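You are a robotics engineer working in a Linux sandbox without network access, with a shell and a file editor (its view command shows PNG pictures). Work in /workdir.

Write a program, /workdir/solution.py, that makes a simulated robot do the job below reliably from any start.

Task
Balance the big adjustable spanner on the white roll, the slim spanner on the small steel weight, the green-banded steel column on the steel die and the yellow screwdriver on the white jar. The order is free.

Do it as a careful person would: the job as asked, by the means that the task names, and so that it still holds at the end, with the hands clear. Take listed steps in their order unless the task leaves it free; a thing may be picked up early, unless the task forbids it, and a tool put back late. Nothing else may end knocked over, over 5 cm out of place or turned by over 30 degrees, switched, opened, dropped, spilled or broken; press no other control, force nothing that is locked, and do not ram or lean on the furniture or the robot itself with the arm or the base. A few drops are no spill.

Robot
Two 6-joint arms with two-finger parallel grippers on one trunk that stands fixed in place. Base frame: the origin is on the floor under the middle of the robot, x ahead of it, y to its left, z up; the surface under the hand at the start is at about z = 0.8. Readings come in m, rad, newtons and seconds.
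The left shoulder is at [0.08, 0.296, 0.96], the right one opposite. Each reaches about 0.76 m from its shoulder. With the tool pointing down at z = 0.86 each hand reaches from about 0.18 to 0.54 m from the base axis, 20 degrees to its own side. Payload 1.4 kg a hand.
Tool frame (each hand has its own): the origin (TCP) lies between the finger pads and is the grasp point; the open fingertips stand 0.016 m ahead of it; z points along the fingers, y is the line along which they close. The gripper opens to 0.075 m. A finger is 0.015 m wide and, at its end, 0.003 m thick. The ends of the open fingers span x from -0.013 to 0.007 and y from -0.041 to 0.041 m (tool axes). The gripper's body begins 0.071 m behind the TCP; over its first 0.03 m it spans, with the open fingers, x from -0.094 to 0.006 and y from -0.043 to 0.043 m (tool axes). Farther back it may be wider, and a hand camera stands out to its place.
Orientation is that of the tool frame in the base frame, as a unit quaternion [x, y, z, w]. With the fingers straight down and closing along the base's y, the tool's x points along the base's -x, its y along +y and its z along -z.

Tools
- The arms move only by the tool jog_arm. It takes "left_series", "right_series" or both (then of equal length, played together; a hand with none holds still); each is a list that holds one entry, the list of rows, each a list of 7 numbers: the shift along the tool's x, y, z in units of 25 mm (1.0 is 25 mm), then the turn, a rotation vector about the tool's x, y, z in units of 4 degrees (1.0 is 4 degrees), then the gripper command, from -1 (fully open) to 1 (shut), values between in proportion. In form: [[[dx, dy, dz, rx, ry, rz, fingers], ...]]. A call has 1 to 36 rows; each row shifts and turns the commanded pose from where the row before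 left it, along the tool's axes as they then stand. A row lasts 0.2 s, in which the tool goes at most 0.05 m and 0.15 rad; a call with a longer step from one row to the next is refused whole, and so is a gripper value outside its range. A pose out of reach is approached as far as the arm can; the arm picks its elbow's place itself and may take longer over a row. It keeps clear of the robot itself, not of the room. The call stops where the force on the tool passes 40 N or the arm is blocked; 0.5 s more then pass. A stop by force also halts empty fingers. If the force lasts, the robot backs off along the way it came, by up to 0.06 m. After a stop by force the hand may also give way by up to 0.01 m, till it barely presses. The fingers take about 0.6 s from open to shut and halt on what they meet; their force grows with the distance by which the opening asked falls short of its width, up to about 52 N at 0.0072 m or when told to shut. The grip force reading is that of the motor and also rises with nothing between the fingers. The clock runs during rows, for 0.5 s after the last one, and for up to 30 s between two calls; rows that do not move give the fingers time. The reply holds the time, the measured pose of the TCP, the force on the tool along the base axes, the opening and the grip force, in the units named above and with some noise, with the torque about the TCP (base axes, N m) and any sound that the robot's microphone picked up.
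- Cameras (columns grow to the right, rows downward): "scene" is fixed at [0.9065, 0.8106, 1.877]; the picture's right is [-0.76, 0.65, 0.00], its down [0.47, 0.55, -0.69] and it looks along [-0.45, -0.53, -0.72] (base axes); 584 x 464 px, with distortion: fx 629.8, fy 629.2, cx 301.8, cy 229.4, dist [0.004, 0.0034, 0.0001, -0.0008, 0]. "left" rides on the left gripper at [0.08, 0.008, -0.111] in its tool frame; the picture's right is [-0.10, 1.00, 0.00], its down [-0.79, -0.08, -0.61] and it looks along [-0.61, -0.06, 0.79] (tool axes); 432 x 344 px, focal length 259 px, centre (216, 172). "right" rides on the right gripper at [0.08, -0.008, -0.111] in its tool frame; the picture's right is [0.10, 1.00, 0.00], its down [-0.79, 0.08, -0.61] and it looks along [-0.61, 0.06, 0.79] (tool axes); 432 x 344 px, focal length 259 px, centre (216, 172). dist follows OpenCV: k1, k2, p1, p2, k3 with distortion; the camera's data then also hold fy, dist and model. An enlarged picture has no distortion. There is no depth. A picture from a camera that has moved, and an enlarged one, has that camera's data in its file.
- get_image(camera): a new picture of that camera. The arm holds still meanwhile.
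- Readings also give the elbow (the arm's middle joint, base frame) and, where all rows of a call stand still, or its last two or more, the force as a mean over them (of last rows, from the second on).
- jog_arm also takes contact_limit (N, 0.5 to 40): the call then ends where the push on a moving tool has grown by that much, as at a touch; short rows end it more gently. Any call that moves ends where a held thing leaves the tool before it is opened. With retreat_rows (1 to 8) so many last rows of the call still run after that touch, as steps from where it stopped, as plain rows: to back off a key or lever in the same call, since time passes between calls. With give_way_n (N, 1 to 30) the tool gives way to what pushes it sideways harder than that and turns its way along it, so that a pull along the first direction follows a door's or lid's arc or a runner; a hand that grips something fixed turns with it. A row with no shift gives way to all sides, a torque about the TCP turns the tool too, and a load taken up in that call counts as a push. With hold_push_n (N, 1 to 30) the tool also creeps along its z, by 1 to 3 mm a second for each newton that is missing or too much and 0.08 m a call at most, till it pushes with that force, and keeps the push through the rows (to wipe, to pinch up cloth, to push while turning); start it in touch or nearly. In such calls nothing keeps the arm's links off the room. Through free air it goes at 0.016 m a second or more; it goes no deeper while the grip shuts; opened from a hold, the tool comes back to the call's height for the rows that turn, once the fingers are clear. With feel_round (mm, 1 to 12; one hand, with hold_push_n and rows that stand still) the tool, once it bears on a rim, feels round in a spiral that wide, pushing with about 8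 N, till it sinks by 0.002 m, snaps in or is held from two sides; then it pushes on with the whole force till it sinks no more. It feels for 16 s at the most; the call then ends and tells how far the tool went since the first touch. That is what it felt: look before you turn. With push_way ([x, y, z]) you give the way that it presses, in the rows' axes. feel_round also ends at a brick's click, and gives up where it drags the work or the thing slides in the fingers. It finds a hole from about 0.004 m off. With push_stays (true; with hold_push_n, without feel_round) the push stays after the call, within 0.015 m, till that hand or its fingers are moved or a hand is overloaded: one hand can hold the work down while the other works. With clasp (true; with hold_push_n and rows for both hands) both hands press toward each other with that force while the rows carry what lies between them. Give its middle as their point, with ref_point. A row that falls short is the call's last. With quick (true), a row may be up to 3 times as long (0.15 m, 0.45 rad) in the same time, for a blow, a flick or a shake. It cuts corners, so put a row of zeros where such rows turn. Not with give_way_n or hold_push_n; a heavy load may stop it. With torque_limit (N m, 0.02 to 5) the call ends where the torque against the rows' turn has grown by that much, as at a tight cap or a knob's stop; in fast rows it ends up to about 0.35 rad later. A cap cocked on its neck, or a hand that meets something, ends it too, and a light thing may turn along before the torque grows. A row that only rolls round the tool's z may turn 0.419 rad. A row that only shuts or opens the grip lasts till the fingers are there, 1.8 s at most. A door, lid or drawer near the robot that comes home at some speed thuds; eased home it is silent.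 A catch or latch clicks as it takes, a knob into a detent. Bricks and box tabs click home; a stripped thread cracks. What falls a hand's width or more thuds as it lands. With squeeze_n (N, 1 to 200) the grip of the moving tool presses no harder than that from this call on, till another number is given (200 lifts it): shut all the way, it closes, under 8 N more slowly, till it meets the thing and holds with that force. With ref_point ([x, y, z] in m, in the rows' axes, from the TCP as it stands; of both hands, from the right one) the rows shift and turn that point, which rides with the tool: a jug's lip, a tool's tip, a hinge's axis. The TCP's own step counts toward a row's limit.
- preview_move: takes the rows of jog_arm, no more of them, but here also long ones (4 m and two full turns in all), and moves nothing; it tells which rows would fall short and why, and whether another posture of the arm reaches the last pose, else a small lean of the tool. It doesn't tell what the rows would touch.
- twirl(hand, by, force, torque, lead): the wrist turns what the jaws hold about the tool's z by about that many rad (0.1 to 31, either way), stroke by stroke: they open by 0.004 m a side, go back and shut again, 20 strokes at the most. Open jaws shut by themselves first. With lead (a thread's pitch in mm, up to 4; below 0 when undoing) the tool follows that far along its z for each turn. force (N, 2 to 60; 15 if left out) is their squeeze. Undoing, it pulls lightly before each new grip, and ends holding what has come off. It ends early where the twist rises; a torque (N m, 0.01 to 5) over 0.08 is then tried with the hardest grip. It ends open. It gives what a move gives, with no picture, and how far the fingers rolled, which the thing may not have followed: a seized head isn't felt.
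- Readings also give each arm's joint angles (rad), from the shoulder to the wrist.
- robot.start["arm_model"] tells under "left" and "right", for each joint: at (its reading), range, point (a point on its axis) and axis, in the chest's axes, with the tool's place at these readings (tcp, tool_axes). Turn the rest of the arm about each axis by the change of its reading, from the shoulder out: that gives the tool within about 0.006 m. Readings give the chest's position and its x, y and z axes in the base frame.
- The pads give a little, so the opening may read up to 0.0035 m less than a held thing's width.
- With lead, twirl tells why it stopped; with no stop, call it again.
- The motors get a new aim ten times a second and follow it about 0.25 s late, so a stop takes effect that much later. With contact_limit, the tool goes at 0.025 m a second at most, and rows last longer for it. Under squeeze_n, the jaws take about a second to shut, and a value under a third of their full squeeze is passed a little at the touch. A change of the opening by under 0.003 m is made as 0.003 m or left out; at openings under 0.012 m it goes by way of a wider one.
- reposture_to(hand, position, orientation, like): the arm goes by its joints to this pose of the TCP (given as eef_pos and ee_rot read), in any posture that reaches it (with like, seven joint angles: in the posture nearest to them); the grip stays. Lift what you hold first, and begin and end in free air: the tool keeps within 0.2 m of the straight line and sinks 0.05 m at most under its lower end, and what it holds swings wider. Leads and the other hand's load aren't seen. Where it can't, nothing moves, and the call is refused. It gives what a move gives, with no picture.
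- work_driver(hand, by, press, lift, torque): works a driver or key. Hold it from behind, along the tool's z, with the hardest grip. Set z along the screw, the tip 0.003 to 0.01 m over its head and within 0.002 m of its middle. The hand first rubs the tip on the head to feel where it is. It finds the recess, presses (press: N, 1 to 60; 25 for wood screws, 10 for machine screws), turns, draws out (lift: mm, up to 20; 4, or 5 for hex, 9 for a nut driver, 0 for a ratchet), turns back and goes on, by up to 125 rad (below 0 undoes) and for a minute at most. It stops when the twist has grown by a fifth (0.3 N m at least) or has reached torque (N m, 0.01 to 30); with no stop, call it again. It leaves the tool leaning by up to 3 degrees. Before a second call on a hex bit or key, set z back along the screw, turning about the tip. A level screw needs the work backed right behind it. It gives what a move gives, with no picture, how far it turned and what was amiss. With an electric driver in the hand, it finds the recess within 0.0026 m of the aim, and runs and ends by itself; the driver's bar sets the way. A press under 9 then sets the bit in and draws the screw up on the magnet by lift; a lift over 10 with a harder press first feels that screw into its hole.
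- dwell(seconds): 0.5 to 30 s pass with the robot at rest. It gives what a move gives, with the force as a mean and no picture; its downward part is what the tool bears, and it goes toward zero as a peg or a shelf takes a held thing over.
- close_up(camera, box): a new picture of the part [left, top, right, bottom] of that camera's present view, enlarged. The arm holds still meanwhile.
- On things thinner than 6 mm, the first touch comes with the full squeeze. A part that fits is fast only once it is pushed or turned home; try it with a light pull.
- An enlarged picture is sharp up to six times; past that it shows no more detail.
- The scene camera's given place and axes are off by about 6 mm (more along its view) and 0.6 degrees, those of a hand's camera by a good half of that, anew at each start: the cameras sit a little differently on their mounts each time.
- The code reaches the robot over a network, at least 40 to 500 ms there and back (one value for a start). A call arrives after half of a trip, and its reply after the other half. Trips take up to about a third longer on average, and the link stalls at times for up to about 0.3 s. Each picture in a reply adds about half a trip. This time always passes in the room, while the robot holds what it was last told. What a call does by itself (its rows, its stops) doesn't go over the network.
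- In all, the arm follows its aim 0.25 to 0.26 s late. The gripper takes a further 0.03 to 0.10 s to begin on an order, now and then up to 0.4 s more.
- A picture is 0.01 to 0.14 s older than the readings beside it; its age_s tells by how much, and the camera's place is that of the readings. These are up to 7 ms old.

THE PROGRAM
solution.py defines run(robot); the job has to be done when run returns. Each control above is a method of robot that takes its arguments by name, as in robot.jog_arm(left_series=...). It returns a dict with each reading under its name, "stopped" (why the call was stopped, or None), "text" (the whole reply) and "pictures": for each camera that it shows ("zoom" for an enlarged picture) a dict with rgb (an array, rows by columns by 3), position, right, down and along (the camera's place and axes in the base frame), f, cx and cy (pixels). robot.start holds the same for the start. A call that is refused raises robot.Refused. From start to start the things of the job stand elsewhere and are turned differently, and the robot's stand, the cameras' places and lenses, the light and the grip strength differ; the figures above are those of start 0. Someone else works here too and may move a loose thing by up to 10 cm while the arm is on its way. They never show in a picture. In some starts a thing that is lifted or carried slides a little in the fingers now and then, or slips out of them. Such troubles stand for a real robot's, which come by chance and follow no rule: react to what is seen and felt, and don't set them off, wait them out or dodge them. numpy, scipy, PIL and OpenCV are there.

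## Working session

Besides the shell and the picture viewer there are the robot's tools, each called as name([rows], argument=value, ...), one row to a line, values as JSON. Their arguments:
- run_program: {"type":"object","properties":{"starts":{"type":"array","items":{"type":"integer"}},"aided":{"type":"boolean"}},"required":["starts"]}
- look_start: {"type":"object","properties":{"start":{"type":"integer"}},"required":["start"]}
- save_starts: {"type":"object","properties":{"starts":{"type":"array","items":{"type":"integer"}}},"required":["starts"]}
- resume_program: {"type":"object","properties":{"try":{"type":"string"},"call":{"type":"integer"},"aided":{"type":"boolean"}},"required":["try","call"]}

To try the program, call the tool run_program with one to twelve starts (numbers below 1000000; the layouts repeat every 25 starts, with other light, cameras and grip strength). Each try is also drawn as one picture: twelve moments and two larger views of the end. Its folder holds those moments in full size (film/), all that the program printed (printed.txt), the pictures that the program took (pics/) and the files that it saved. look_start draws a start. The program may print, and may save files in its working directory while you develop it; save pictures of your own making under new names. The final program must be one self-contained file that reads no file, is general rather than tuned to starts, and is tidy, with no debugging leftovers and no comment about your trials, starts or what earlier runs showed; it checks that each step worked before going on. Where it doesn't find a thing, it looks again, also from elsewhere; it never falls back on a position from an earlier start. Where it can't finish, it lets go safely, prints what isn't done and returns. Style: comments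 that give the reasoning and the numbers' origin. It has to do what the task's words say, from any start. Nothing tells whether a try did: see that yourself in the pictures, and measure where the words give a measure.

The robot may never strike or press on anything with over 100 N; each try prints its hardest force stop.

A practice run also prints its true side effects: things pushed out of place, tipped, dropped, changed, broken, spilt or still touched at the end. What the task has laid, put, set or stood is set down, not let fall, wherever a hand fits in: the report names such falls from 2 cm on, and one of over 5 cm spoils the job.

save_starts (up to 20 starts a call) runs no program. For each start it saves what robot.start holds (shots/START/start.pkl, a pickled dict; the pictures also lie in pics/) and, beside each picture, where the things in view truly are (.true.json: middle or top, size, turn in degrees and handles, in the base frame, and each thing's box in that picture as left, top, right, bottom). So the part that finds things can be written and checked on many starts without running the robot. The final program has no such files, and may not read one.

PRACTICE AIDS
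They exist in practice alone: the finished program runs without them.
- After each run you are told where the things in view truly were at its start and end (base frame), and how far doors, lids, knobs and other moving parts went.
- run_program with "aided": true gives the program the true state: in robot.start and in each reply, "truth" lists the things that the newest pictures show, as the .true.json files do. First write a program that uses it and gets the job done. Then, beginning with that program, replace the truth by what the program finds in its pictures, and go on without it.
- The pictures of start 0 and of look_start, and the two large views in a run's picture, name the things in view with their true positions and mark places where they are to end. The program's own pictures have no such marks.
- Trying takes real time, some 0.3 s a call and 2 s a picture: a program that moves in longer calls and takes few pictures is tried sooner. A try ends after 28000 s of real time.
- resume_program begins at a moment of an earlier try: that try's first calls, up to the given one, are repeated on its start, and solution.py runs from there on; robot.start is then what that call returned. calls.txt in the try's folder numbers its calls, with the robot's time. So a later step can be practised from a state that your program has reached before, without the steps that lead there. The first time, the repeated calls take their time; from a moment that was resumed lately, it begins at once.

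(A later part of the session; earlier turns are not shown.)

run_program(starts=[200,201,202,203,204,205,206,207,208,209,210,211])

```text
start 200: the program ran to its end; ended at 335 s after 329 calls; force stops 0; side effects: none; picture: runs/027_start200/film.png
truly, at the start (base frame, m): adjustable spanner middle [0.415, 0.095, 0.808], turned 43.0 degrees; label roll middle [0.521, -0.275, 0.82], turned 25.0 degrees; spanner middle [0.385, 0.341, 0.804], turned 91.0 degrees; test weight middle [0.553, 0.166, 0.823], turned 120.0 degrees; green-banded steel column middle [0.56, -0.16, 0.807], turned 34.0 degrees; pellet die middle [0.579, -0.007, 0.833], turned -35.0 degrees; flat screwdriver middle [0.531, 0.299, 0.815], turned -153.0 degrees; blending jar middle [0.348, 0.485, 0.842], turned -93.0 degrees
truly, at the end (base frame, m): adjustable spanner middle [0.497, -0.278, 0.846], turned 0.0 degrees; label roll middle [0.521, -0.275, 0.82], turned 25.0 degrees; spanner middle [0.55, 0.171, 0.848], turned -50.0 degrees; test weight middle [0.553, 0.166, 0.823], turned 120.0 degrees; green-banded steel column middle [0.578, -0.007, 0.873], turned 30.0 degrees; pellet die middle [0.579, -0.007, 0.833], turned -36.0 degrees; flat screwdriver middle [0.319, 0.486, 0.9], turned 180.0 degrees; blending jar middle [0.348, 0.485, 0.842], turned -93.0 degrees
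truly, parts that move: left monitor panel turns from -4 (shut) to 18 (open) degrees: -0.1 at the start, -0.1 to -0.1 on the way, -0.1 at the end; middle monitor panel turns from -4 (shut) to 18 (open) degrees: -0.1 at the start, -0.1 to -0.1 on the way, -0.1 at the end; columns drawer slides from 0 (shut) to 380 (open) mm: 0 at the start, 0 to 0 on the way, 0 at the end; guard columns drawer slides from 0 (shut) to 380 (open) mm: 0 at the start, 0 to 0 on the way, 0 at the end
All four tools were seen balanced on their supports, with the hands clear.

start 201: the program ran to its end; ended at 438 s after 370 calls; force stops 0; side effects: none; picture: runs/027_start201/film.png
truly, at the start (base frame, m): adjustable spanner middle [0.387, -0.155, 0.808], turned 0.0 degrees; label roll middle [0.358, -0.277, 0.82], turned 125.0 degrees; spanner middle [0.393, 0.205, 0.804], turned -81.0 degrees; test weight middle [0.531, 0.155, 0.823], turned -79.0 degrees; green-banded steel column middle [0.604, -0.216, 0.807], turned 37.0 degrees; pellet die middle [0.599, -0.038, 0.833], turned 19.0 degrees; flat screwdriver middle [0.59, 0.205, 0.815], turned -90.0 degrees; blending jar middle [0.391, 0.373, 0.842], turned -106.0 degrees
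truly, at the end (base frame, m): adjustable spanner middle [0.336, -0.29, 0.846], turned 30.0 degrees; label roll middle [0.358, -0.277, 0.82], turned 125.0 degrees; spanner middle [0.537, 0.161, 0.848], turned -129.0 degrees; test weight middle [0.531, 0.155, 0.823], turned -79.0 degrees; green-banded steel column middle [0.598, -0.038, 0.873], turned 31.0 degrees; pellet die middle [0.599, -0.038, 0.833], turned 19.0 degrees; flat screwdriver middle [0.42, 0.373, 0.9], turned 0.0 degrees; blending jar middle [0.391, 0.373, 0.842], turned -106.0 degrees
truly, parts that move: columns drawer slides from 0 (shut) to 380 (open) mm: 0 at the start, 0 to 0 on the way, 0 at the end; middle monitor panel turns from -4 (shut) to 18 (open) degrees: -0.1 at the start, -0.1 to -0.1 on the way, -0.1 at the end; left monitor panel turns from -4 (shut) to 18 (open) degrees: -0.1 at the start, -0.1 to -0.1 on the way, -0.1 at the end; guard columns drawer slides from 0 (shut) to 380 (open) mm: 0 at the start, 0 to 0 on the way, 0 at the end
adjustable spanner: the adjustable spanner is not seen where it was
slim spanner: stopped in row 6 (left hand): the held thing left the tool; the commanded pose is now the measured one
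All four tools were seen balanced on their supports, with the hands clear.

start 202: the program ran to its end; ended at 467 s after 349 calls; force stops 0; side effects: none; picture: runs/027_start202/film.png
truly, at the start (base frame, m): adjustable spanner middle [0.402, -0.062, 0.808], turned 85.0 degrees; label roll middle [0.374, -0.273, 0.82], turned 75.0 degrees; spanner middle [0.437, 0.282, 0.804], turned 51.0 degrees; test weight middle [0.509, 0.167, 0.823], turned 122.0 degrees; green-banded steel column middle [0.562, -0.037, 0.807], turned -98.0 degrees; pellet die middle [0.486, -0.039, 0.833], turned 156.0 degrees; flat screwdriver middle [0.599, 0.226, 0.815], turned 81.0 degrees; blending jar middle [0.442, 0.502, 0.842], turned 62.0 degrees; columns drawer middle [0.5, 0.15, 0.622], slid to 0.0 (shut 0.0, open 0.38)
truly, at the end (base frame, m): adjustable spanner middle [0.348, -0.275, 0.846], turned 0.0 degrees; label roll middle [0.374, -0.273, 0.82], turned 75.0 degrees; spanner middle [0.509, 0.16, 0.848], turned 90.0 degrees; test weight middle [0.509, 0.167, 0.823], turned 122.0 degrees; green-banded steel column middle [0.485, -0.038, 0.873], turned -180.0 degrees; pellet die middle [0.486, -0.039, 0.833], turned 156.0 degrees; flat screwdriver middle [0.414, 0.51, 0.9], turned 161.0 degrees; blending jar middle [0.442, 0.501, 0.842], turned 62.0 degrees
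truly, parts that move: columns drawer slides from 0 (shut) to 380 (open) mm: 0 at the start, 0 to 0 on the way, 0 at the end; middle monitor panel turns from -4 (shut) to 18 (open) degrees: -0.1 at the start, -0.1 to -0.1 on the way, -0.1 at the end; left monitor panel turns from -4 (shut) to 18 (open) degrees: -0.1 at the start, -0.1 to -0.1 on the way, -0.1 at the end; guard columns drawer slides from 0 (shut) to 380 (open) mm: 0 at the start, 0 to 0 on the way, 0 at the end
adjustable spanner: the adjustable spanner is not seen where it was
All four tools were seen balanced on their supports, with the hands clear.

start 203: the program ran to its end; ended at 398 s after 408 calls; force stops 0; side effects: none; picture: runs/027_start203/film.png
truly, at the start (base frame, m): adjustable spanner middle [0.366, -0.04, 0.808], turned -72.0 degrees; label roll middle [0.368, -0.298, 0.82], turned 60.0 degrees; spanner middle [0.36, 0.167, 0.804], turned -127.0 degrees; test weight middle [0.542, 0.061, 0.823], turned 46.0 degrees; green-banded steel column middle [0.574, -0.012, 0.807], turned -170.0 degrees; pellet die middle [0.519, -0.097, 0.833], turned 155.0 degrees; flat screwdriver middle [0.544, 0.247, 0.815], turned -90.0 degrees; blending jar middle [0.409, 0.395, 0.842], turned -66.0 degrees
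truly, at the end (base frame, m): adjustable spanner middle [0.392, -0.288, 0.846], turned -161.0 degrees; label roll middle [0.368, -0.298, 0.82], turned 60.0 degrees; spanner middle [0.548, 0.054, 0.848], turned 130.0 degrees; test weight middle [0.542, 0.061, 0.823], turned 46.0 degrees; green-banded steel column middle [0.518, -0.098, 0.873], turned -180.0 degrees; pellet die middle [0.519, -0.097, 0.833], turned 155.0 degrees; flat screwdriver middle [0.38, 0.406, 0.9], turned 158.0 degrees; blending jar middle [0.409, 0.395, 0.842], turned -66.0 degrees
truly, parts that move: middle monitor panel turns from -4 (shut) to 18 (open) degrees: -0.1 at the start, -0.1 to -0.1 on the way, -0.1 at the end; left monitor panel turns from -4 (shut) to 18 (open) degrees: -0.1 at the start, -0.1 to -0.1 on the way, -0.1 at the end; columns drawer slides from 0 (shut) to 380 (open) mm: 0 at the start, 0 to 0 on the way, 0 at the end
adjustable spanner: the adjustable spanner is not seen where it was
screwdriver: stopped in row 1 (left hand): the held thing left the tool; the commanded pose is now the measured one
screwdriver: stopped in row 6 (left hand): the held thing left the tool; the commanded pose is now the measured one
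All four tools were seen balanced on their supports, with the hands clear.

start 204: the program ran to its end; ended at 422 s after 371 calls; force stops 0; side effects: none; picture: runs/027_start204/film.png
truly, at the start (base frame, m): adjustable spanner middle [0.315, -0.388, 0.808], turned 102.0 degrees; label roll middle [0.509, -0.601, 0.82], turned 90.0 degrees; spanner middle [0.421, -0.018, 0.804], turned -22.0 degrees; test weight middle [0.459, -0.144, 0.823], turned 53.0 degrees; green-banded steel column middle [0.51, -0.407, 0.807], turned -178.0 degrees; pellet die middle [0.444, -0.324, 0.833], turned 166.0 degrees; flat screwdriver middle [0.54, -0.026, 0.815], turned -90.0 degrees; blending jar middle [0.45, 0.093, 0.842], turned 180.0 degrees; pen middle [0.63, -0.226, 0.805], turned -90.0 degrees; computer mouse middle [0.689, 0.268, 0.819], turned -75.0 degrees; middle monitor panel middle [0.738, -0.342, 1.04], turned to -0.1 degrees (shut -4.0, open 18.0)
truly, at the end (base frame, m): adjustable spanner middle [0.533, -0.61, 0.846], turned 160.0 degrees; label roll middle [0.509, -0.601, 0.82], turned 90.0 degrees; spanner middle [0.455, -0.149, 0.848], turned 71.0 degrees; test weight middle [0.459, -0.144, 0.823], turned 53.0 degrees; green-banded steel column middle [0.444, -0.324, 0.873], turned -179.0 degrees; pellet die middle [0.444, -0.324, 0.833], turned 166.0 degrees; flat screwdriver middle [0.477, 0.081, 0.9], turned -20.0 degrees; blending jar middle [0.448, 0.09, 0.842], turned -180.0 degrees
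truly, parts that move: middle monitor panel turns from -4 (shut) to 18 (open) degrees: -0.1 at the start, -0.1 to -0.1 on the way, -0.1 at the end; left monitor panel turns from -4 (shut) to 18 (open) degrees: -0.1 at the start, -0.1 to -0.1 on the way, -0.1 at the end; column oven door turns from 0 (shut) to 110 (open) degrees: 0 at the start, 0 to 0 on the way, 0 at the end
All four tools were seen balanced on their supports, with the hands clear.

start 205: the program ran to its end; ended at 338 s after 356 calls; force stops 0; side effects: none; picture: runs/027_start205/film.png
truly, at the start (base frame, m): adjustable spanner middle [0.31, -0.386, 0.808], turned 73.0 degrees; label roll middle [0.433, -0.627, 0.82], turned 149.0 degrees; spanner middle [0.339, -0.091, 0.804], turned -113.0 degrees; test weight middle [0.443, -0.034, 0.823], turned -102.0 degrees; green-banded steel column middle [0.459, -0.431, 0.807], turned 11.0 degrees; pellet die middle [0.452, -0.36, 0.833], turned -66.0 degrees; flat screwdriver middle [0.543, 0.05, 0.815], turned -96.0 degrees; blending jar middle [0.378, 0.081, 0.842], turned 27.0 degrees; keyboard middle [0.55, 0.57, 0.813], turned -86.0 degrees; pen middle [0.63, -0.257, 0.805], turned -90.0 degrees; computer mouse middle [0.689, 0.218, 0.819], turned -75.0 degrees; left monitor panel middle [0.728, 0.425, 1.067], turned to -0.1 degrees (shut -4.0, open 18.0)
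truly, at the end (base frame, m): adjustable spanner middle [0.408, -0.623, 0.846], turned -11.0 degrees; label roll middle [0.433, -0.627, 0.82], turned 148.0 degrees; spanner middle [0.444, -0.041, 0.848], turned 110.0 degrees; test weight middle [0.443, -0.034, 0.823], turned -102.0 degrees; green-banded steel column middle [0.452, -0.361, 0.873], turned 0.0 degrees; pellet die middle [0.452, -0.36, 0.833], turned -66.0 degrees; flat screwdriver middle [0.35, 0.076, 0.9], turned -171.0 degrees; blending jar middle [0.378, 0.081, 0.842], turned 27.0 degrees
truly, parts that move: left monitor panel turns from -4 (shut) to 18 (open) degrees: -0.1 at the start, -0.1 to -0.1 on the way, -0.1 at the end; column oven door turns from 0 (shut) to 110 (open) degrees: 0 at the start, 0 to 0 on the way, 0 at the end; middle monitor panel turns from -4 (shut) to 18 (open) degrees: -0.1 at the start, -0.1 to -0.1 on the way, -0.1 at the end
slim spanner: stopped in row 1 (right hand): the held thing left the tool; the commanded pose is now the measured one
All four tools were seen balanced on their supports, with the hands clear.

start 206: the program ran to its end; ended at 339 s after 355 calls; force stops 0; side effects: none; picture: runs/027_start206/film.png
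truly, at the start (base frame, m): adjustable spanner middle [0.403, -0.158, 0.808], turned -73.0 degrees; label roll middle [0.412, -0.491, 0.82], turned -153.0 degrees; spanner middle [0.439, 0.027, 0.804], turned -21.0 degrees; test weight middle [0.446, 0.112, 0.823], turned -116.0 degrees; green-banded steel column middle [0.544, -0.301, 0.807], turned -62.0 degrees; pellet die middle [0.517, -0.159, 0.833], turned -90.0 degrees; flat screwdriver middle [0.593, 0.212, 0.815], turned -7.0 degrees; blending jar middle [0.384, 0.213, 0.842], turned 179.0 degrees
truly, at the end (base frame, m): adjustable spanner middle [0.436, -0.481, 0.846], turned -160.0 degrees; label roll middle [0.412, -0.491, 0.82], turned -153.0 degrees; spanner middle [0.44, 0.114, 0.848], turned 0.0 degrees; test weight middle [0.446, 0.112, 0.823], turned -116.0 degrees; green-banded steel column middle [0.515, -0.158, 0.873], turned 0.0 degrees; pellet die middle [0.517, -0.159, 0.833], turned -90.0 degrees; flat screwdriver middle [0.414, 0.214, 0.9], turned 0.0 degrees; blending jar middle [0.384, 0.213, 0.842], turned 179.0 degrees
truly, parts that move: middle monitor panel turns from -4 (shut) to 18 (open) degrees: -0.1 at the start, -0.1 to -0.1 on the way, -0.1 at the end; columns drawer slides from 0 (shut) to 380 (open) mm: 0 at the start, 0 to 0 on the way, 0 at the end; guard columns drawer slides from 0 (shut) to 380 (open) mm: 0 at the start, 0 to 0 on the way, 0 at the end; left monitor panel turns from -4 (shut) to 18 (open) degrees: -0.1 at the start, -0.1 to -0.1 on the way, -0.1 at the end
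adjustable spanner: stopped in row 6 (right hand): the held thing left the tool; the commanded pose is now the measured one
All four tools were seen balanced on their supports, with the hands clear.

start 207: the program ran to its end; ended at 321 s after 320 calls; force stops 0; side effects: none; picture: runs/027_start207/film.png
truly, at the start (base frame, m): adjustable spanner middle [0.359, -0.244, 0.808], turned 75.0 degrees; label roll middle [0.411, -0.512, 0.82], turned 151.0 degrees; spanner middle [0.498, -0.096, 0.804], turned 94.0 degrees; test weight middle [0.555, -0.042, 0.823], turned -8.0 degrees; green-banded steel column middle [0.551, -0.408, 0.807], turned 119.0 degrees; pellet die middle [0.461, -0.292, 0.833], turned -128.0 degrees; flat screwdriver middle [0.586, 0.122, 0.815], turned -2.0 degrees; blending jar middle [0.504, 0.051, 0.842], turned 166.0 degrees
truly, at the end (base frame, m): adjustable spanner middle [0.386, -0.513, 0.846], turned -1.0 degrees; label roll middle [0.411, -0.512, 0.82], turned 151.0 degrees; spanner middle [0.549, -0.042, 0.848], turned 20.0 degrees; test weight middle [0.555, -0.042, 0.823], turned -8.0 degrees; green-banded steel column middle [0.461, -0.291, 0.873], turned 110.0 degrees; pellet die middle [0.461, -0.292, 0.833], turned -128.0 degrees; flat screwdriver middle [0.534, 0.058, 0.9], turned 9.0 degrees; blending jar middle [0.504, 0.053, 0.842], turned 165.0 degrees
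truly, parts that move: middle monitor panel turns from -4 (shut) to 18 (open) degrees: -0.1 at the start, -0.1 to -0.1 on the way, -0.1 at the end; left monitor panel turns from -4 (shut) to 18 (open) degrees: -0.1 at the start, -0.1 to -0.1 on the way, -0.1 at the end
All four tools were seen balanced on their supports, with the hands clear.

start 208: the program ran to its end; ended at 540 s after 496 calls; force stops 0; side effects: none; picture: runs/027_start208/film.png
truly, at the start (base frame, m): adjustable spanner middle [0.398, -0.254, 0.808], turned -72.0 degrees; label roll middle [0.49, -0.525, 0.82], turned -97.0 degrees; spanner middle [0.412, -0.039, 0.804], turned 79.0 degrees; test weight middle [0.483, -0.052, 0.823], turned 42.0 degrees; green-banded steel column middle [0.549, -0.378, 0.807], turned -8.0 degrees; pellet die middle [0.51, -0.255, 0.833], turned -149.0 degrees; flat screwdriver middle [0.601, -0.012, 0.815], turned -105.0 degrees; blending jar middle [0.499, 0.308, 0.842], turned 21.0 degrees
truly, at the end (base frame, m): adjustable spanner middle [0.493, -0.501, 0.846], turned -100.0 degrees; label roll middle [0.49, -0.525, 0.82], turned -97.0 degrees; spanner middle [0.477, -0.054, 0.848], turned 30.0 degrees; test weight middle [0.483, -0.052, 0.823], turned 42.0 degrees; green-banded steel column middle [0.51, -0.257, 0.873], turned -60.0 degrees; pellet die middle [0.51, -0.255, 0.833], turned -149.0 degrees; flat screwdriver middle [0.471, 0.309, 0.9], turned -180.0 degrees; blending jar middle [0.499, 0.308, 0.842], turned 21.0 degrees
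truly, parts that move: middle monitor panel turns from -4 (shut) to 18 (open) degrees: -0.1 at the start, -0.1 to -0.1 on the way, -0.1 at the end; left monitor panel turns from -4 (shut) to 18 (open) degrees: -0.1 at the start, -0.1 to -0.1 on the way, -0.1 at the end; column oven door turns from 0 (shut) to 110 (open) degrees: 0 at the start, 0 to 0 on the way, 0 at the end
adjustable spanner: the adjustable spanner is not seen where it was
adjustable spanner: stopped in row 6 (right hand): the held thing left the tool; the commanded pose is now the measured one
adjustable spanner: stopped in row 6 (right hand): the held thing left the tool; the commanded pose is now the measured one
screwdriver: a pose is out of the left arm's reach
screwdriver: stopped in row 1 (right hand): the held thing left the tool; the commanded pose is now the measured one
All four tools were seen balanced on their supports, with the hands clear.

start 209: the program ran to its end; ended at 351 s after 378 calls; force stops 0; side effects: none; picture: runs/027_start209/film.png
truly, at the start (base frame, m): adjustable spanner middle [0.35, -0.224, 0.808], turned -3.0 degrees; label roll middle [0.46, -0.446, 0.82], turned -137.0 degrees; spanner middle [0.336, 0.154, 0.804], turned -158.0 degrees; test weight middle [0.371, 0.069, 0.823], turned -20.0 degrees; green-banded steel column middle [0.513, -0.053, 0.807], turned 1.0 degrees; pellet die middle [0.552, -0.124, 0.833], turned 33.0 degrees; flat screwdriver middle [0.524, 0.164, 0.815], turned -103.0 degrees; blending jar middle [0.408, 0.258, 0.842], turned 38.0 degrees; pen middle [0.63, -0.032, 0.805], turned -90.0 degrees; columns drawer middle [0.45, 0.1, 0.622], slid to 0.0 (shut 0.0, open 0.38); computer mouse middle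 [0.689, 0.268, 0.819], turned -75.0 degrees
truly, at the end (base frame, m): adjustable spanner middle [0.435, -0.448, 0.846], turned -1.0 degrees; label roll middle [0.46, -0.446, 0.82], turned -137.0 degrees; spanner middle [0.365, 0.066, 0.848], turned 40.0 degrees; test weight middle [0.371, 0.069, 0.823], turned -20.0 degrees; green-banded steel column middle [0.552, -0.123, 0.873], turned 20.0 degrees; pellet die middle [0.552, -0.124, 0.833], turned 33.0 degrees; flat screwdriver middle [0.381, 0.265, 0.9], turned 160.0 degrees; blending jar middle [0.408, 0.258, 0.842], turned 38.0 degrees
truly, parts that move: columns drawer slides from 0 (shut) to 380 (open) mm: 0 at the start, 0 to 0 on the way, 0 at the end; middle monitor panel turns from -4 (shut) to 18 (open) degrees: -0.1 at the start, -0.1 to -0.1 on the way, -0.1 at the end; left monitor panel turns from -4 (shut) to 18 (open) degrees: -0.1 at the start, -0.1 to -0.1 on the way, -0.1 at the end; data computer power key slides from 0 (shut) to 3 (open) mm: -0 at the start, -0 to -0 on the way, -0 at the end
column: stopped in row 7 (right hand): the held thing left the tool; the commanded pose is now the measured one
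All four tools were seen balanced on their supports, with the hands clear.

start 210: the program ran to its end; ended at 363 s after 318 calls; force stops 0; side effects: none; picture: runs/027_start210/film.png
truly, at the start (base frame, m): adjustable spanner middle [0.324, -0.155, 0.808], turned 75.0 degrees; label roll middle [0.322, -0.461, 0.82], turned -82.0 degrees; spanner middle [0.313, 0.095, 0.804], turned -73.0 degrees; test weight middle [0.42, 0.105, 0.823], turned -40.0 degrees; green-banded steel column middle [0.494, -0.238, 0.807], turned -165.0 degrees; pellet die middle [0.421, -0.148, 0.833], turned 68.0 degrees; flat screwdriver middle [0.535, 0.245, 0.815], turned 108.0 degrees; blending jar middle [0.393, 0.266, 0.842], turned -19.0 degrees; pen middle [0.63, -0.026, 0.805], turned -90.0 degrees; columns drawer middle [0.45, 0.1, 0.622], slid to 0.0 (shut 0.0, open 0.38)
truly, at the end (base frame, m): adjustable spanner middle [0.297, -0.461, 0.846], turned -1.0 degrees; label roll middle [0.322, -0.461, 0.82], turned -82.0 degrees; spanner middle [0.419, 0.1, 0.848], turned 71.0 degrees; test weight middle [0.42, 0.105, 0.823], turned -40.0 degrees; green-banded steel column middle [0.422, -0.147, 0.873], turned 180.0 degrees; pellet die middle [0.421, -0.148, 0.833], turned 68.0 degrees; flat screwdriver middle [0.37, 0.285, 0.9], turned 140.0 degrees; blending jar middle [0.393, 0.266, 0.842], turned -19.0 degrees
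truly, parts that move: columns drawer slides from 0 (shut) to 380 (open) mm: 0 at the start, 0 to 0 on the way, 0 at the end; guard columns drawer slides from 0 (shut) to 380 (open) mm: 0 at the start, 0 to 0 on the way, 0 at the end; left monitor panel turns from -4 (shut) to 18 (open) degrees: -0.1 at the start, -0.1 to -0.1 on the way, -0.1 at the end; middle monitor panel turns from -4 (shut) to 18 (open) degrees: -0.1 at the start, -0.1 to -0.1 on the way, -0.1 at the end
All four tools were seen balanced on their supports, with the hands clear.

start 211: the program ran to its end; ended at 327 s after 341 calls; force stops 0; side effects: none; picture: runs/027_start211/film.png
truly, at the start (base frame, m): adjustable spanner middle [0.432, -0.064, 0.808], turned 89.0 degrees; label roll middle [0.544, -0.287, 0.82], turned -108.0 degrees; spanner middle [0.468, 0.218, 0.804], turned 89.0 degrees; test weight middle [0.596, 0.198, 0.823], turned 106.0 degrees; green-banded steel column middle [0.594, 0.099, 0.807], turned 0.0 degrees; pellet die middle [0.548, 0.004, 0.833], turned 4.0 degrees; flat screwdriver middle [0.589, 0.347, 0.815], turned -84.0 degrees; blending jar middle [0.416, 0.429, 0.842], turned -130.0 degrees
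truly, at the end (base frame, m): adjustable spanner middle [0.518, -0.289, 0.846], turned -1.0 degrees; label roll middle [0.544, -0.287, 0.82], turned -108.0 degrees; spanner middle [0.592, 0.2, 0.848], turned -20.0 degrees; test weight middle [0.596, 0.198, 0.823], turned 106.0 degrees; green-banded steel column middle [0.548, 0.004, 0.873], turned -30.0 degrees; pellet die middle [0.548, 0.004, 0.833], turned 4.0 degrees; flat screwdriver middle [0.437, 0.413, 0.9], turned -40.0 degrees; blending jar middle [0.416, 0.429, 0.842], turned -130.0 degrees
truly, parts that move: middle monitor panel turns from -4 (shut) to 18 (open) degrees: -0.1 at the start, -0.1 to -0.1 on the way, -0.1 at the end; columns drawer slides from 0 (shut) to 380 (open) mm: 0 at the start, 0 to 0 on the way, 0 at the end; left monitor panel turns from -4 (shut) to 18 (open) degrees: -0.1 at the start, -0.1 to -0.1 on the way, -0.1 at the end; data computer power key slides from 0 (shut) to 3 (open) mm: -0 at the start, -0 to -0 on the way, -0 at the end
slim spanner: the slim spanner is not seen where it was
All four tools were seen balanced on their supports, with the hands clear.
```

View /workdir/runs/027_start208/film.png

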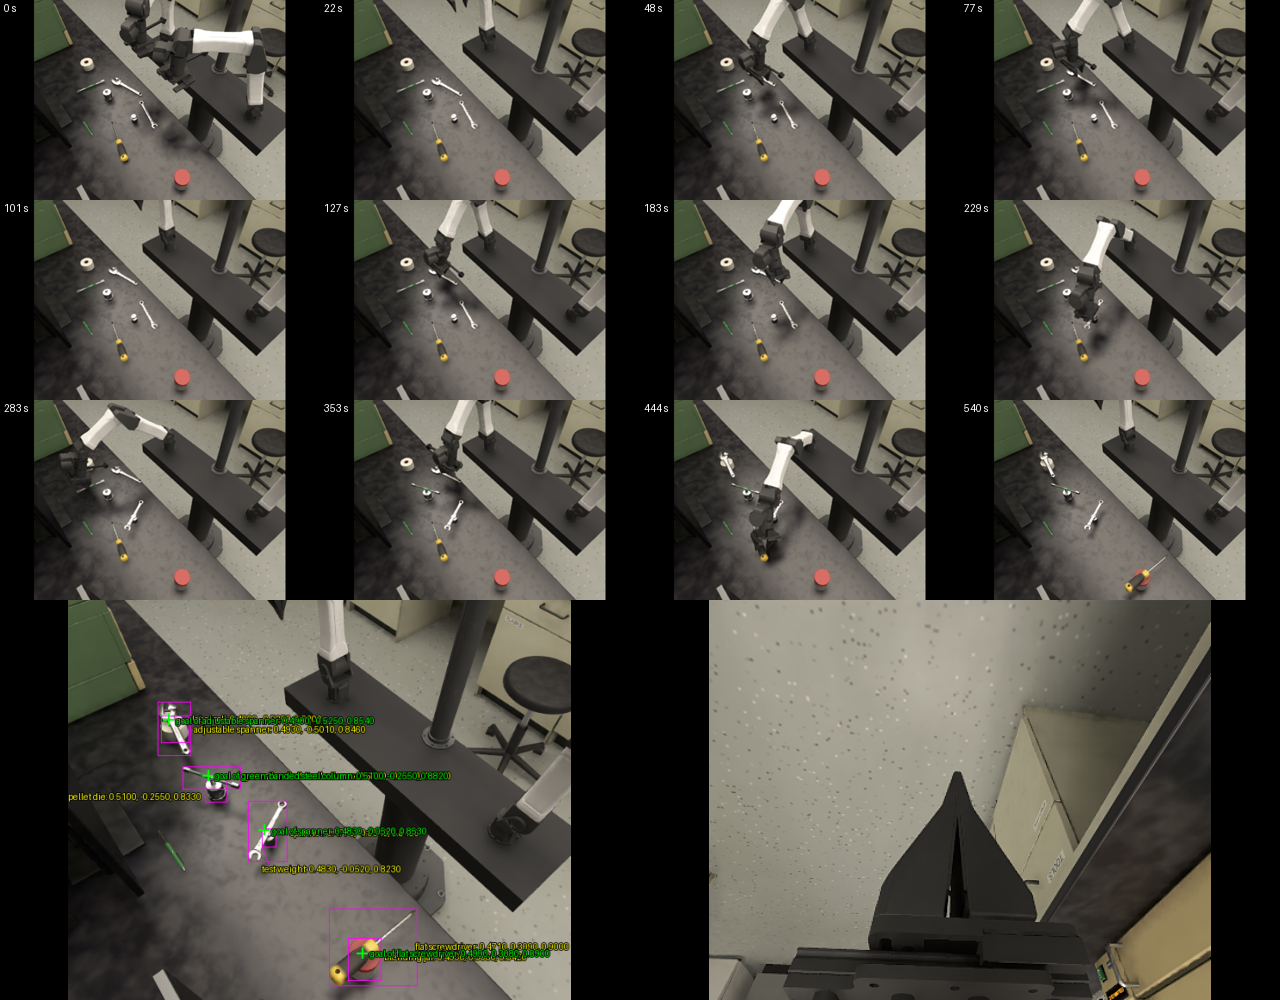

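run_program(starts=[212,213,214,215,216,217,218,219,220,221,222,223])

```text
start 212: the program ran to its end; ended at 326 s after 332 calls; force stops 0; side effects: none; picture: runs/028_start212/film.png
truly, at the start (base frame, m): adjustable spanner middle [0.356, -0.173, 0.808], turned -96.0 degrees; label roll middle [0.377, -0.416, 0.82], turned -123.0 degrees; spanner middle [0.364, 0.28, 0.804], turned -104.0 degrees; test weight middle [0.557, 0.117, 0.823], turned 73.0 degrees; green-banded steel column middle [0.558, -0.111, 0.807], turned 81.0 degrees; pellet die middle [0.459, -0.049, 0.833], turned 5.0 degrees; flat screwdriver middle [0.517, 0.235, 0.815], turned 148.0 degrees; blending jar middle [0.43, 0.44, 0.842], turned 160.0 degrees
truly, at the end (base frame, m): adjustable spanner middle [0.398, -0.403, 0.846], turned -150.0 degrees; label roll middle [0.377, -0.416, 0.82], turned -123.0 degrees; spanner middle [0.551, 0.12, 0.848], turned -19.0 degrees; test weight middle [0.557, 0.117, 0.823], turned 73.0 degrees; green-banded steel column middle [0.459, -0.05, 0.873], turned 1.0 degrees; pellet die middle [0.459, -0.049, 0.833], turned 5.0 degrees; flat screwdriver middle [0.402, 0.44, 0.9], turned -179.0 degrees; blending jar middle [0.43, 0.44, 0.842], turned 160.0 degrees
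truly, parts that move: middle monitor panel turns from -4 (shut) to 18 (open) degrees: -0.1 at the start, -0.1 to -0.1 on the way, -0.1 at the end; left monitor panel turns from -4 (shut) to 18 (open) degrees: -0.1 at the start, -0.1 to -0.1 on the way, -0.1 at the end; columns drawer slides from 0 (shut) to 380 (open) mm: 0 at the start, 0 to 0 on the way, 0 at the end; guard columns drawer slides from 0 (shut) to 380 (open) mm: 0 at the start, 0 to 0 on the way, 0 at the end
slim spanner: the slim spanner is not seen where it was
All four tools were seen balanced on their supports, with the hands clear.

start 213: the program ran to its end; ended at 343 s after 329 calls; force stops 0; side effects: none; picture: runs/028_start213/film.png
truly, at the start (base frame, m): adjustable spanner middle [0.326, -0.285, 0.808], turned 89.0 degrees; label roll middle [0.507, -0.502, 0.82], turned 16.0 degrees; spanner middle [0.362, -0.01, 0.804], turned -99.0 degrees; test weight middle [0.448, -0.042, 0.823], turned 126.0 degrees; green-banded steel column middle [0.515, -0.328, 0.807], turned 5.0 degrees; pellet die middle [0.413, -0.239, 0.833], turned 156.0 degrees; flat screwdriver middle [0.559, -0.043, 0.815], turned 83.0 degrees; blending jar middle [0.446, 0.112, 0.842], turned 142.0 degrees; pen middle [0.63, -0.169, 0.805], turned -90.0 degrees; keyboard middle [0.55, 0.57, 0.813], turned -86.0 degrees; computer mouse middle [0.689, 0.218, 0.819], turned -75.0 degrees; left monitor panel middle [0.728, 0.425, 1.067], turned to -0.1 degrees (shut -4.0, open 18.0)
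truly, at the end (base frame, m): adjustable spanner middle [0.482, -0.503, 0.846], turned 0.0 degrees; label roll middle [0.507, -0.502, 0.82], turned 16.0 degrees; spanner middle [0.455, -0.039, 0.848], turned -150.0 degrees; test weight middle [0.448, -0.042, 0.823], turned 126.0 degrees; green-banded steel column middle [0.413, -0.239, 0.873], turned 69.0 degrees; pellet die middle [0.413, -0.239, 0.833], turned 156.0 degrees; flat screwdriver middle [0.474, 0.124, 0.9], turned 20.0 degrees; blending jar middle [0.446, 0.112, 0.842], turned 142.0 degrees
truly, parts that move: left monitor panel turns from -4 (shut) to 18 (open) degrees: -0.1 at the start, -0.1 to -0.1 on the way, -0.1 at the end; middle monitor panel turns from -4 (shut) to 18 (open) degrees: -0.1 at the start, -0.1 to -0.1 on the way, -0.1 at the end
column: the column is not seen where it was
All four tools were seen balanced on their supports, with the hands clear.

start 214: the program ran to its end; ended at 426 s after 361 calls; force stops 0; side effects: none; picture: runs/028_start214/film.png
truly, at the start (base frame, m): adjustable spanner middle [0.414, -0.099, 0.808], turned -87.0 degrees; label roll middle [0.446, -0.414, 0.82], turned 173.0 degrees; spanner middle [0.512, 0.058, 0.804], turned -85.0 degrees; test weight middle [0.641, 0.096, 0.823], turned -41.0 degrees; green-banded steel column middle [0.626, -0.177, 0.807], turned 177.0 degrees; pellet die middle [0.488, -0.098, 0.833], turned -94.0 degrees; flat screwdriver middle [0.561, 0.223, 0.815], turned -154.0 degrees; blending jar middle [0.401, 0.417, 0.842], turned -156.0 degrees
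truly, at the end (base frame, m): adjustable spanner middle [0.465, -0.404, 0.846], turned -151.0 degrees; label roll middle [0.444, -0.418, 0.82], turned 171.0 degrees; spanner middle [0.637, 0.099, 0.848], turned -19.0 degrees; test weight middle [0.641, 0.096, 0.823], turned -41.0 degrees; green-banded steel column middle [0.488, -0.097, 0.873], turned 130.0 degrees; pellet die middle [0.488, -0.098, 0.833], turned -94.0 degrees; flat screwdriver middle [0.371, 0.418, 0.9], turned -180.0 degrees; blending jar middle [0.401, 0.417, 0.842], turned -156.0 degrees
truly, parts that move: middle monitor panel turns from -4 (shut) to 18 (open) degrees: -0.1 at the start, -0.1 to -0.1 on the way, -0.1 at the end; left monitor panel turns from -4 (shut) to 18 (open) degrees: -0.1 at the start, -0.1 to -0.1 on the way, -0.1 at the end
adjustable spanner: stopped in row 22 (right hand): the held thing left the tool; the commanded pose is now the measured one
All four tools were seen balanced on their supports, with the hands clear.

start 215: the program ran to its end; ended at 449 s after 388 calls; force stops 0; side effects: none; picture: runs/028_start215/film.png
truly, at the start (base frame, m): adjustable spanner middle [0.344, -0.247, 0.808], turned -96.0 degrees; label roll middle [0.365, -0.472, 0.82], turned -77.0 degrees; spanner middle [0.398, -0.032, 0.804], turned 165.0 degrees; test weight middle [0.433, -0.112, 0.823], turned -123.0 degrees; green-banded steel column middle [0.56, -0.366, 0.807], turned 31.0 degrees; pellet die middle [0.592, -0.197, 0.833], turned -145.0 degrees; flat screwdriver middle [0.614, -0.017, 0.815], turned 30.0 degrees; blending jar middle [0.497, 0.234, 0.842], turned 9.0 degrees
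truly, at the end (base frame, m): adjustable spanner middle [0.386, -0.457, 0.846], turned -151.0 degrees; label roll middle [0.365, -0.472, 0.82], turned -77.0 degrees; spanner middle [0.429, -0.106, 0.848], turned -49.0 degrees; test weight middle [0.433, -0.112, 0.823], turned -123.0 degrees; green-banded steel column middle [0.592, -0.197, 0.873], turned 0.0 degrees; pellet die middle [0.592, -0.197, 0.833], turned -145.0 degrees; flat screwdriver middle [0.472, 0.25, 0.9], turned 149.0 degrees; blending jar middle [0.497, 0.234, 0.842], turned 9.0 degrees
truly, parts that move: middle monitor panel turns from -4 (shut) to 18 (open) degrees: -0.1 at the start, -0.1 to -0.1 on the way, -0.1 at the end; columns drawer slides from 0 (shut) to 380 (open) mm: 0 at the start, 0 to 0 on the way, 0 at the end; left monitor panel turns from -4 (shut) to 18 (open) degrees: -0.1 at the start, -0.1 to -0.1 on the way, -0.1 at the end
screwdriver: the screwdriver is not seen where it was
slim spanner: stopped in row 1 (right hand): the held thing left the tool; the commanded pose is now the measured one
All four tools were seen balanced on their supports, with the hands clear.

start 216: the program ran to its end; ended at 308 s after 337 calls; force stops 0; side effects: none; picture: runs/028_start216/film.png
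truly, at the start (base frame, m): adjustable spanner middle [0.461, -0.322, 0.808], turned -30.0 degrees; label roll middle [0.376, -0.583, 0.82], turned -54.0 degrees; spanner middle [0.407, -0.013, 0.804], turned -78.0 degrees; test weight middle [0.488, -0.022, 0.823], turned -58.0 degrees; green-banded steel column middle [0.577, -0.447, 0.807], turned -10.0 degrees; pellet die middle [0.455, -0.2, 0.833], turned 98.0 degrees; flat screwdriver middle [0.571, -0.103, 0.815], turned 77.0 degrees; blending jar middle [0.369, 0.153, 0.842], turned 103.0 degrees
truly, at the end (base frame, m): adjustable spanner middle [0.351, -0.585, 0.846], turned 0.0 degrees; label roll middle [0.376, -0.583, 0.82], turned -54.0 degrees; spanner middle [0.497, -0.017, 0.848], turned -149.0 degrees; test weight middle [0.488, -0.022, 0.823], turned -58.0 degrees; green-banded steel column middle [0.455, -0.201, 0.873], turned -70.0 degrees; pellet die middle [0.455, -0.2, 0.833], turned 98.0 degrees; flat screwdriver middle [0.394, 0.168, 0.9], turned 30.0 degrees; blending jar middle [0.369, 0.153, 0.842], turned 103.0 degrees
truly, parts that move: middle monitor panel turns from -4 (shut) to 18 (open) degrees: -0.1 at the start, -0.1 to -0.1 on the way, -0.1 at the end; column oven door turns from 0 (shut) to 110 (open) degrees: 0 at the start, 0 to 0 on the way, 0 at the end; data computer power key slides from 0 (shut) to 3 (open) mm: -0 at the start, -0 to -0 on the way, -0 at the end; columns drawer slides from 0 (shut) to 380 (open) mm: 0 at the start, 0 to 0 on the way, 0 at the end
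All four tools were seen balanced on their supports, with the hands clear.

start 217: the program ran to its end; ended at 446 s after 327 calls; force stops 0; side effects: none; picture: runs/028_start217/film.png
truly, at the start (base frame, m): adjustable spanner middle [0.44, -0.194, 0.808], turned 2.0 degrees; label roll middle [0.383, -0.279, 0.82], turned -169.0 degrees; spanner middle [0.352, 0.195, 0.804], turned 67.0 degrees; test weight middle [0.436, 0.085, 0.823], turned 180.0 degrees; green-banded steel column middle [0.535, 0.006, 0.807], turned -144.0 degrees; pellet die middle [0.4, -0.097, 0.833], turned 18.0 degrees; flat screwdriver middle [0.539, 0.166, 0.815], turned 163.0 degrees; blending jar middle [0.422, 0.462, 0.842], turned -6.0 degrees
truly, at the end (base frame, m): adjustable spanner middle [0.405, -0.264, 0.846], turned -1.0 degrees; label roll middle [0.431, -0.262, 0.82], turned -170.0 degrees; spanner middle [0.428, 0.078, 0.848], turned 40.0 degrees; test weight middle [0.436, 0.085, 0.823], turned 180.0 degrees; green-banded steel column middle [0.399, -0.098, 0.873], turned 99.0 degrees; pellet die middle [0.4, -0.097, 0.833], turned 18.0 degrees; flat screwdriver middle [0.392, 0.462, 0.9], turned 179.0 degrees; blending jar middle [0.422, 0.462, 0.842], turned -6.0 degrees
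truly, parts that move: middle monitor panel turns from -4 (shut) to 18 (open) degrees: -0.1 at the start, -0.1 to -0.1 on the way, -0.1 at the end; columns drawer slides from 0 (shut) to 380 (open) mm: 0 at the start, 0 to 0 on the way, 0 at the end; left monitor panel turns from -4 (shut) to 18 (open) degrees: -0.1 at the start, -0.1 to -0.1 on the way, -0.1 at the end
All four tools were seen balanced on their supports, with the hands clear.

start 218: the program ran to its end; ended at 348 s after 340 calls; force stops 0; side effects: none; picture: runs/028_start218/film.png
truly, at the start (base frame, m): adjustable spanner middle [0.38, -0.221, 0.808], turned 93.0 degrees; label roll middle [0.444, -0.524, 0.82], turned 129.0 degrees; spanner middle [0.372, -0.007, 0.804], turned 57.0 degrees; test weight middle [0.544, -0.125, 0.823], turned -91.0 degrees; green-banded steel column middle [0.564, -0.359, 0.807], turned -175.0 degrees; pellet die middle [0.516, -0.285, 0.833], turned 122.0 degrees; flat screwdriver middle [0.562, -0.042, 0.815], turned -173.0 degrees; blending jar middle [0.506, 0.135, 0.842], turned -32.0 degrees; pen middle [0.68, -0.206, 0.805], turned -90.0 degrees
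truly, at the end (base frame, m): adjustable spanner middle [0.467, -0.513, 0.846], turned -161.0 degrees; label roll middle [0.444, -0.524, 0.82], turned 129.0 degrees; spanner middle [0.54, -0.123, 0.848], turned 0.0 degrees; test weight middle [0.545, -0.125, 0.823], turned -91.0 degrees; green-banded steel column middle [0.515, -0.285, 0.873], turned -180.0 degrees; pellet die middle [0.516, -0.285, 0.833], turned 122.0 degrees; flat screwdriver middle [0.497, 0.109, 0.9], turned -110.0 degrees; blending jar middle [0.506, 0.135, 0.842], turned -32.0 degrees
truly, parts that move: columns drawer slides from 0 (shut) to 380 (open) mm: 0 at the start, 0 to 0 on the way, 0 at the end; column oven door turns from 0 (shut) to 110 (open) degrees: 0 at the start, 0 to 0 on the way, 0 at the end; middle monitor panel turns from -4 (shut) to 18 (open) degrees: -0.1 at the start, -0.1 to -0.1 on the way, -0.1 at the end; guard columns drawer slides from 0 (shut) to 380 (open) mm: 0 at the start, 0 to 0 on the way, 0 at the end; data computer power key slides from 0 (shut) to 3 (open) mm: -0 at the start, -0 to -0 on the way, -0 at the end; left monitor panel turns from -4 (shut) to 18 (open) degrees: -0.1 at the start, -0.1 to -0.1 on the way, -0.1 at the end
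adjustable spanner: the adjustable spanner is not seen where it was
All four tools were seen balanced on their supports, with the hands clear.

start 219: the program ran to its end; ended at 337 s after 330 calls; force stops 0; side effects: none; picture: runs/028_start219/film.png
truly, at the start (base frame, m): adjustable spanner middle [0.353, -0.2, 0.808], turned 95.0 degrees; label roll middle [0.356, -0.383, 0.82], turned 29.0 degrees; spanner middle [0.395, -0.036, 0.804], turned -162.0 degrees; test weight middle [0.481, 0.083, 0.823], turned -29.0 degrees; green-banded steel column middle [0.529, -0.242, 0.807], turned 9.0 degrees; pellet die middle [0.485, -0.151, 0.833], turned -106.0 degrees; flat screwdriver middle [0.604, 0.066, 0.815], turned 98.0 degrees; blending jar middle [0.491, 0.172, 0.842], turned 133.0 degrees
truly, at the end (base frame, m): adjustable spanner middle [0.377, -0.37, 0.846], turned -151.0 degrees; label roll middle [0.356, -0.383, 0.82], turned 29.0 degrees; spanner middle [0.478, 0.081, 0.848], turned 50.0 degrees; test weight middle [0.481, 0.083, 0.823], turned -29.0 degrees; green-banded steel column middle [0.485, -0.149, 0.873], turned 0.0 degrees; pellet die middle [0.485, -0.151, 0.833], turned -106.0 degrees; flat screwdriver middle [0.368, 0.168, 0.9], turned -170.0 degrees; blending jar middle [0.397, 0.173, 0.842], turned 133.0 degrees
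truly, parts that move: columns drawer slides from 0 (shut) to 380 (open) mm: 0 at the start, 0 to 0 on the way, 0 at the end; middle monitor panel turns from -4 (shut) to 18 (open) degrees: -0.1 at the start, -0.1 to -0.1 on the way, -0.1 at the end; guard columns drawer slides from 0 (shut) to 380 (open) mm: 0 at the start, 0 to 0 on the way, 0 at the end
All four tools were seen balanced on their supports, with the hands clear.

start 220: the program ran to its end; ended at 372 s after 308 calls; force stops 0; side effects: none; picture: runs/028_start220/film.png
truly, at the start (base frame, m): adjustable spanner middle [0.375, -0.318, 0.808], turned 86.0 degrees; label roll middle [0.339, -0.525, 0.82], turned -170.0 degrees; spanner middle [0.346, -0.061, 0.804], turned -100.0 degrees; test weight middle [0.47, 0.023, 0.823], turned -56.0 degrees; green-banded steel column middle [0.564, -0.366, 0.807], turned -129.0 degrees; pellet die middle [0.529, -0.146, 0.833], turned 96.0 degrees; flat screwdriver middle [0.551, 0.17, 0.815], turned 47.0 degrees; blending jar middle [0.418, 0.323, 0.842], turned 138.0 degrees; pen middle [0.68, -0.17, 0.805], turned -90.0 degrees
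truly, at the end (base frame, m): adjustable spanner middle [0.363, -0.519, 0.846], turned -170.0 degrees; label roll middle [0.339, -0.525, 0.82], turned -170.0 degrees; spanner middle [0.465, 0.026, 0.848], turned -28.0 degrees; test weight middle [0.47, 0.023, 0.823], turned -56.0 degrees; green-banded steel column middle [0.528, -0.146, 0.873], turned -179.0 degrees; pellet die middle [0.529, -0.146, 0.833], turned 96.0 degrees; flat screwdriver middle [0.448, 0.324, 0.9], turned 1.0 degrees; blending jar middle [0.418, 0.323, 0.842], turned 138.0 degrees
truly, parts that move: middle monitor panel turns from -4 (shut) to 18 (open) degrees: -0.1 at the start, -0.1 to -0.1 on the way, -0.1 at the end; guard columns drawer slides from 0 (shut) to 380 (open) mm: 0 at the start, 0 to 0 on the way, 0 at the end; left monitor panel turns from -4 (shut) to 18 (open) degrees: -0.1 at the start, -0.1 to -0.1 on the way, -0.1 at the end; data computer power key slides from 0 (shut) to 3 (open) mm: -0 at the start, -0 to -0 on the way, -0 at the end
All four tools were seen balanced on their supports, with the hands clear.

start 221: the program ran to its end; ended at 381 s after 393 calls; force stops 0; side effects: none; picture: runs/028_start221/film.png
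truly, at the start (base frame, m): adjustable spanner middle [0.42, -0.103, 0.808], turned -104.0 degrees; label roll middle [0.561, -0.395, 0.82], turned 63.0 degrees; spanner middle [0.42, 0.136, 0.804], turned -99.0 degrees; test weight middle [0.484, 0.113, 0.823], turned -85.0 degrees; green-banded steel column middle [0.618, -0.23, 0.807], turned 171.0 degrees; pellet die middle [0.575, -0.124, 0.833], turned 138.0 degrees; flat screwdriver middle [0.552, 0.139, 0.815], turned 101.0 degrees; blending jar middle [0.4, 0.353, 0.842], turned 116.0 degrees
truly, at the end (base frame, m): adjustable spanner middle [0.556, -0.371, 0.846], turned -81.0 degrees; label roll middle [0.561, -0.395, 0.82], turned 63.0 degrees; spanner middle [0.479, 0.108, 0.848], turned 50.0 degrees; test weight middle [0.484, 0.113, 0.823], turned -85.0 degrees; green-banded steel column middle [0.574, -0.124, 0.873], turned -170.0 degrees; pellet die middle [0.575, -0.124, 0.833], turned 138.0 degrees; flat screwdriver middle [0.369, 0.353, 0.9], turned 180.0 degrees; blending jar middle [0.4, 0.353, 0.842], turned 116.0 degrees
truly, parts that move: columns drawer slides from 0 (shut) to 380 (open) mm: 0 at the start, 0 to 0 on the way, 0 at the end; middle monitor panel turns from -4 (shut) to 18 (open) degrees: -0.1 at the start, -0.1 to -0.1 on the way, -0.1 at the end; left monitor panel turns from -4 (shut) to 18 (open) degrees: -0.1 at the start, -0.1 to -0.1 on the way, -0.1 at the end
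adjustable spanner: stopped in row 3 (right hand): the held thing left the tool; the commanded pose is now the measured one
adjustable spanner: stopped in row 6 (right hand): the held thing left the tool; the commanded pose is now the measured one
All four tools were seen balanced on their supports, with the hands clear.

start 222: the program ran to its end; ended at 481 s after 335 calls; force stops 0; side effects: none; picture: runs/028_start222/film.png
truly, at the start (base frame, m): adjustable spanner middle [0.352, -0.199, 0.808], turned 74.0 degrees; label roll middle [0.349, -0.521, 0.82], turned 174.0 degrees; spanner middle [0.436, 0.04, 0.804], turned 139.0 degrees; test weight middle [0.469, -0.09, 0.823], turned 166.0 degrees; green-banded steel column middle [0.569, -0.2, 0.807], turned 76.0 degrees; pellet die middle [0.558, -0.361, 0.833], turned 6.0 degrees; flat screwdriver middle [0.589, 0.06, 0.815], turned 115.0 degrees; blending jar middle [0.51, 0.292, 0.842], turned 62.0 degrees
truly, at the end (base frame, m): adjustable spanner middle [0.324, -0.522, 0.846], turned -1.0 degrees; label roll middle [0.349, -0.521, 0.82], turned 174.0 degrees; spanner middle [0.478, -0.092, 0.848], turned 171.0 degrees; test weight middle [0.469, -0.09, 0.823], turned 166.0 degrees; green-banded steel column middle [0.557, -0.361, 0.873], turned -10.0 degrees; pellet die middle [0.558, -0.361, 0.833], turned 6.0 degrees; flat screwdriver middle [0.481, 0.287, 0.9], turned -171.0 degrees; blending jar middle [0.51, 0.292, 0.842], turned 62.0 degrees
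truly, parts that move: column oven door turns from 0 (shut) to 110 (open) degrees: 0 at the start, 0 to 0 on the way, 0 at the end; columns drawer slides from 0 (shut) to 380 (open) mm: 0 at the start, 0 to 0 on the way, 0 at the end; guard columns drawer slides from 0 (shut) to 380 (open) mm: 0 at the start, 0 to 0 on the way, 0 at the end; middle monitor panel turns from -4 (shut) to 18 (open) degrees: -0.1 at the start, -0.1 to -0.1 on the way, -0.1 at the end; left monitor panel turns from -4 (shut) to 18 (open) degrees: -0.1 at the start, -0.1 to -0.1 on the way, -0.1 at the end
slim spanner: the slim spanner is not seen where it was
All four tools were seen balanced on their supports, with the hands clear.

start 223: the program ran to its end; ended at 390 s after 337 calls; force stops 0; side effects: none; picture: runs/028_start223/film.png
truly, at the start (base frame, m): adjustable spanner middle [0.377, -0.244, 0.808], turned -102.0 degrees; label roll middle [0.355, -0.43, 0.82], turned 90.0 degrees; spanner middle [0.473, 0.012, 0.804], turned 15.0 degrees; test weight middle [0.345, 0.089, 0.823], turned 112.0 degrees; green-banded steel column middle [0.56, -0.22, 0.807], turned 118.0 degrees; pellet die middle [0.49, -0.093, 0.833], turned 128.0 degrees; flat screwdriver middle [0.562, 0.236, 0.815], turned -88.0 degrees; blending jar middle [0.462, 0.256, 0.842], turned 64.0 degrees
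truly, at the end (base frame, m): adjustable spanner middle [0.376, -0.416, 0.846], turned -151.0 degrees; label roll middle [0.355, -0.43, 0.82], turned 90.0 degrees; spanner middle [0.338, 0.09, 0.848], turned 0.0 degrees; test weight middle [0.345, 0.089, 0.823], turned 112.0 degrees; green-banded steel column middle [0.491, -0.093, 0.873], turned -90.0 degrees; pellet die middle [0.49, -0.093, 0.833], turned 128.0 degrees; flat screwdriver middle [0.463, 0.227, 0.9], turned -90.0 degrees; blending jar middle [0.462, 0.256, 0.842], turned 64.0 degrees
truly, parts that move: middle monitor panel turns from -4 (shut) to 18 (open) degrees: -0.1 at the start, -0.1 to -0.1 on the way, -0.1 at the end; columns drawer slides from 0 (shut) to 380 (open) mm: 0 at the start, 0 to 0 on the way, 0 at the end; guard columns drawer slides from 0 (shut) to 380 (open) mm: 0 at the start, 0 to 0 on the way, 0 at the end; left monitor panel turns from -4 (shut) to 18 (open) degrees: -0.1 at the start, -0.1 to -0.1 on the way, -0.1 at the end
All four tools were seen balanced on their supports, with the hands clear.
```

```bash
cd /workdir && wc -l solution.py && python -m py_compile solution.py && echo compiled && grep -nE "open\(|truth|pickle|imwrite|np\.save|np\.load|debug|hook" solution.py | head; cat dev/src/*.py | cmp - solution.py && echo same; ls -d runs/*start217* runs/*start219*; for d in runs/*start217* runs/*start219*; do echo "== $d"; ls $d; cat $d/printed.txt | head -40; done
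```

```text
1849 solution.py
compiled
same
runs/028_start217
runs/028_start219
== runs/028_start217
calls.txt
film
film.png
pics
printed.txt
solution.py
All four tools were seen balanced on their supports, with the hands clear.
== runs/028_start219
calls.txt
film
film.png
pics
printed.txt
solution.py
All four tools were seen balanced on their supports, with the hands clear.
```

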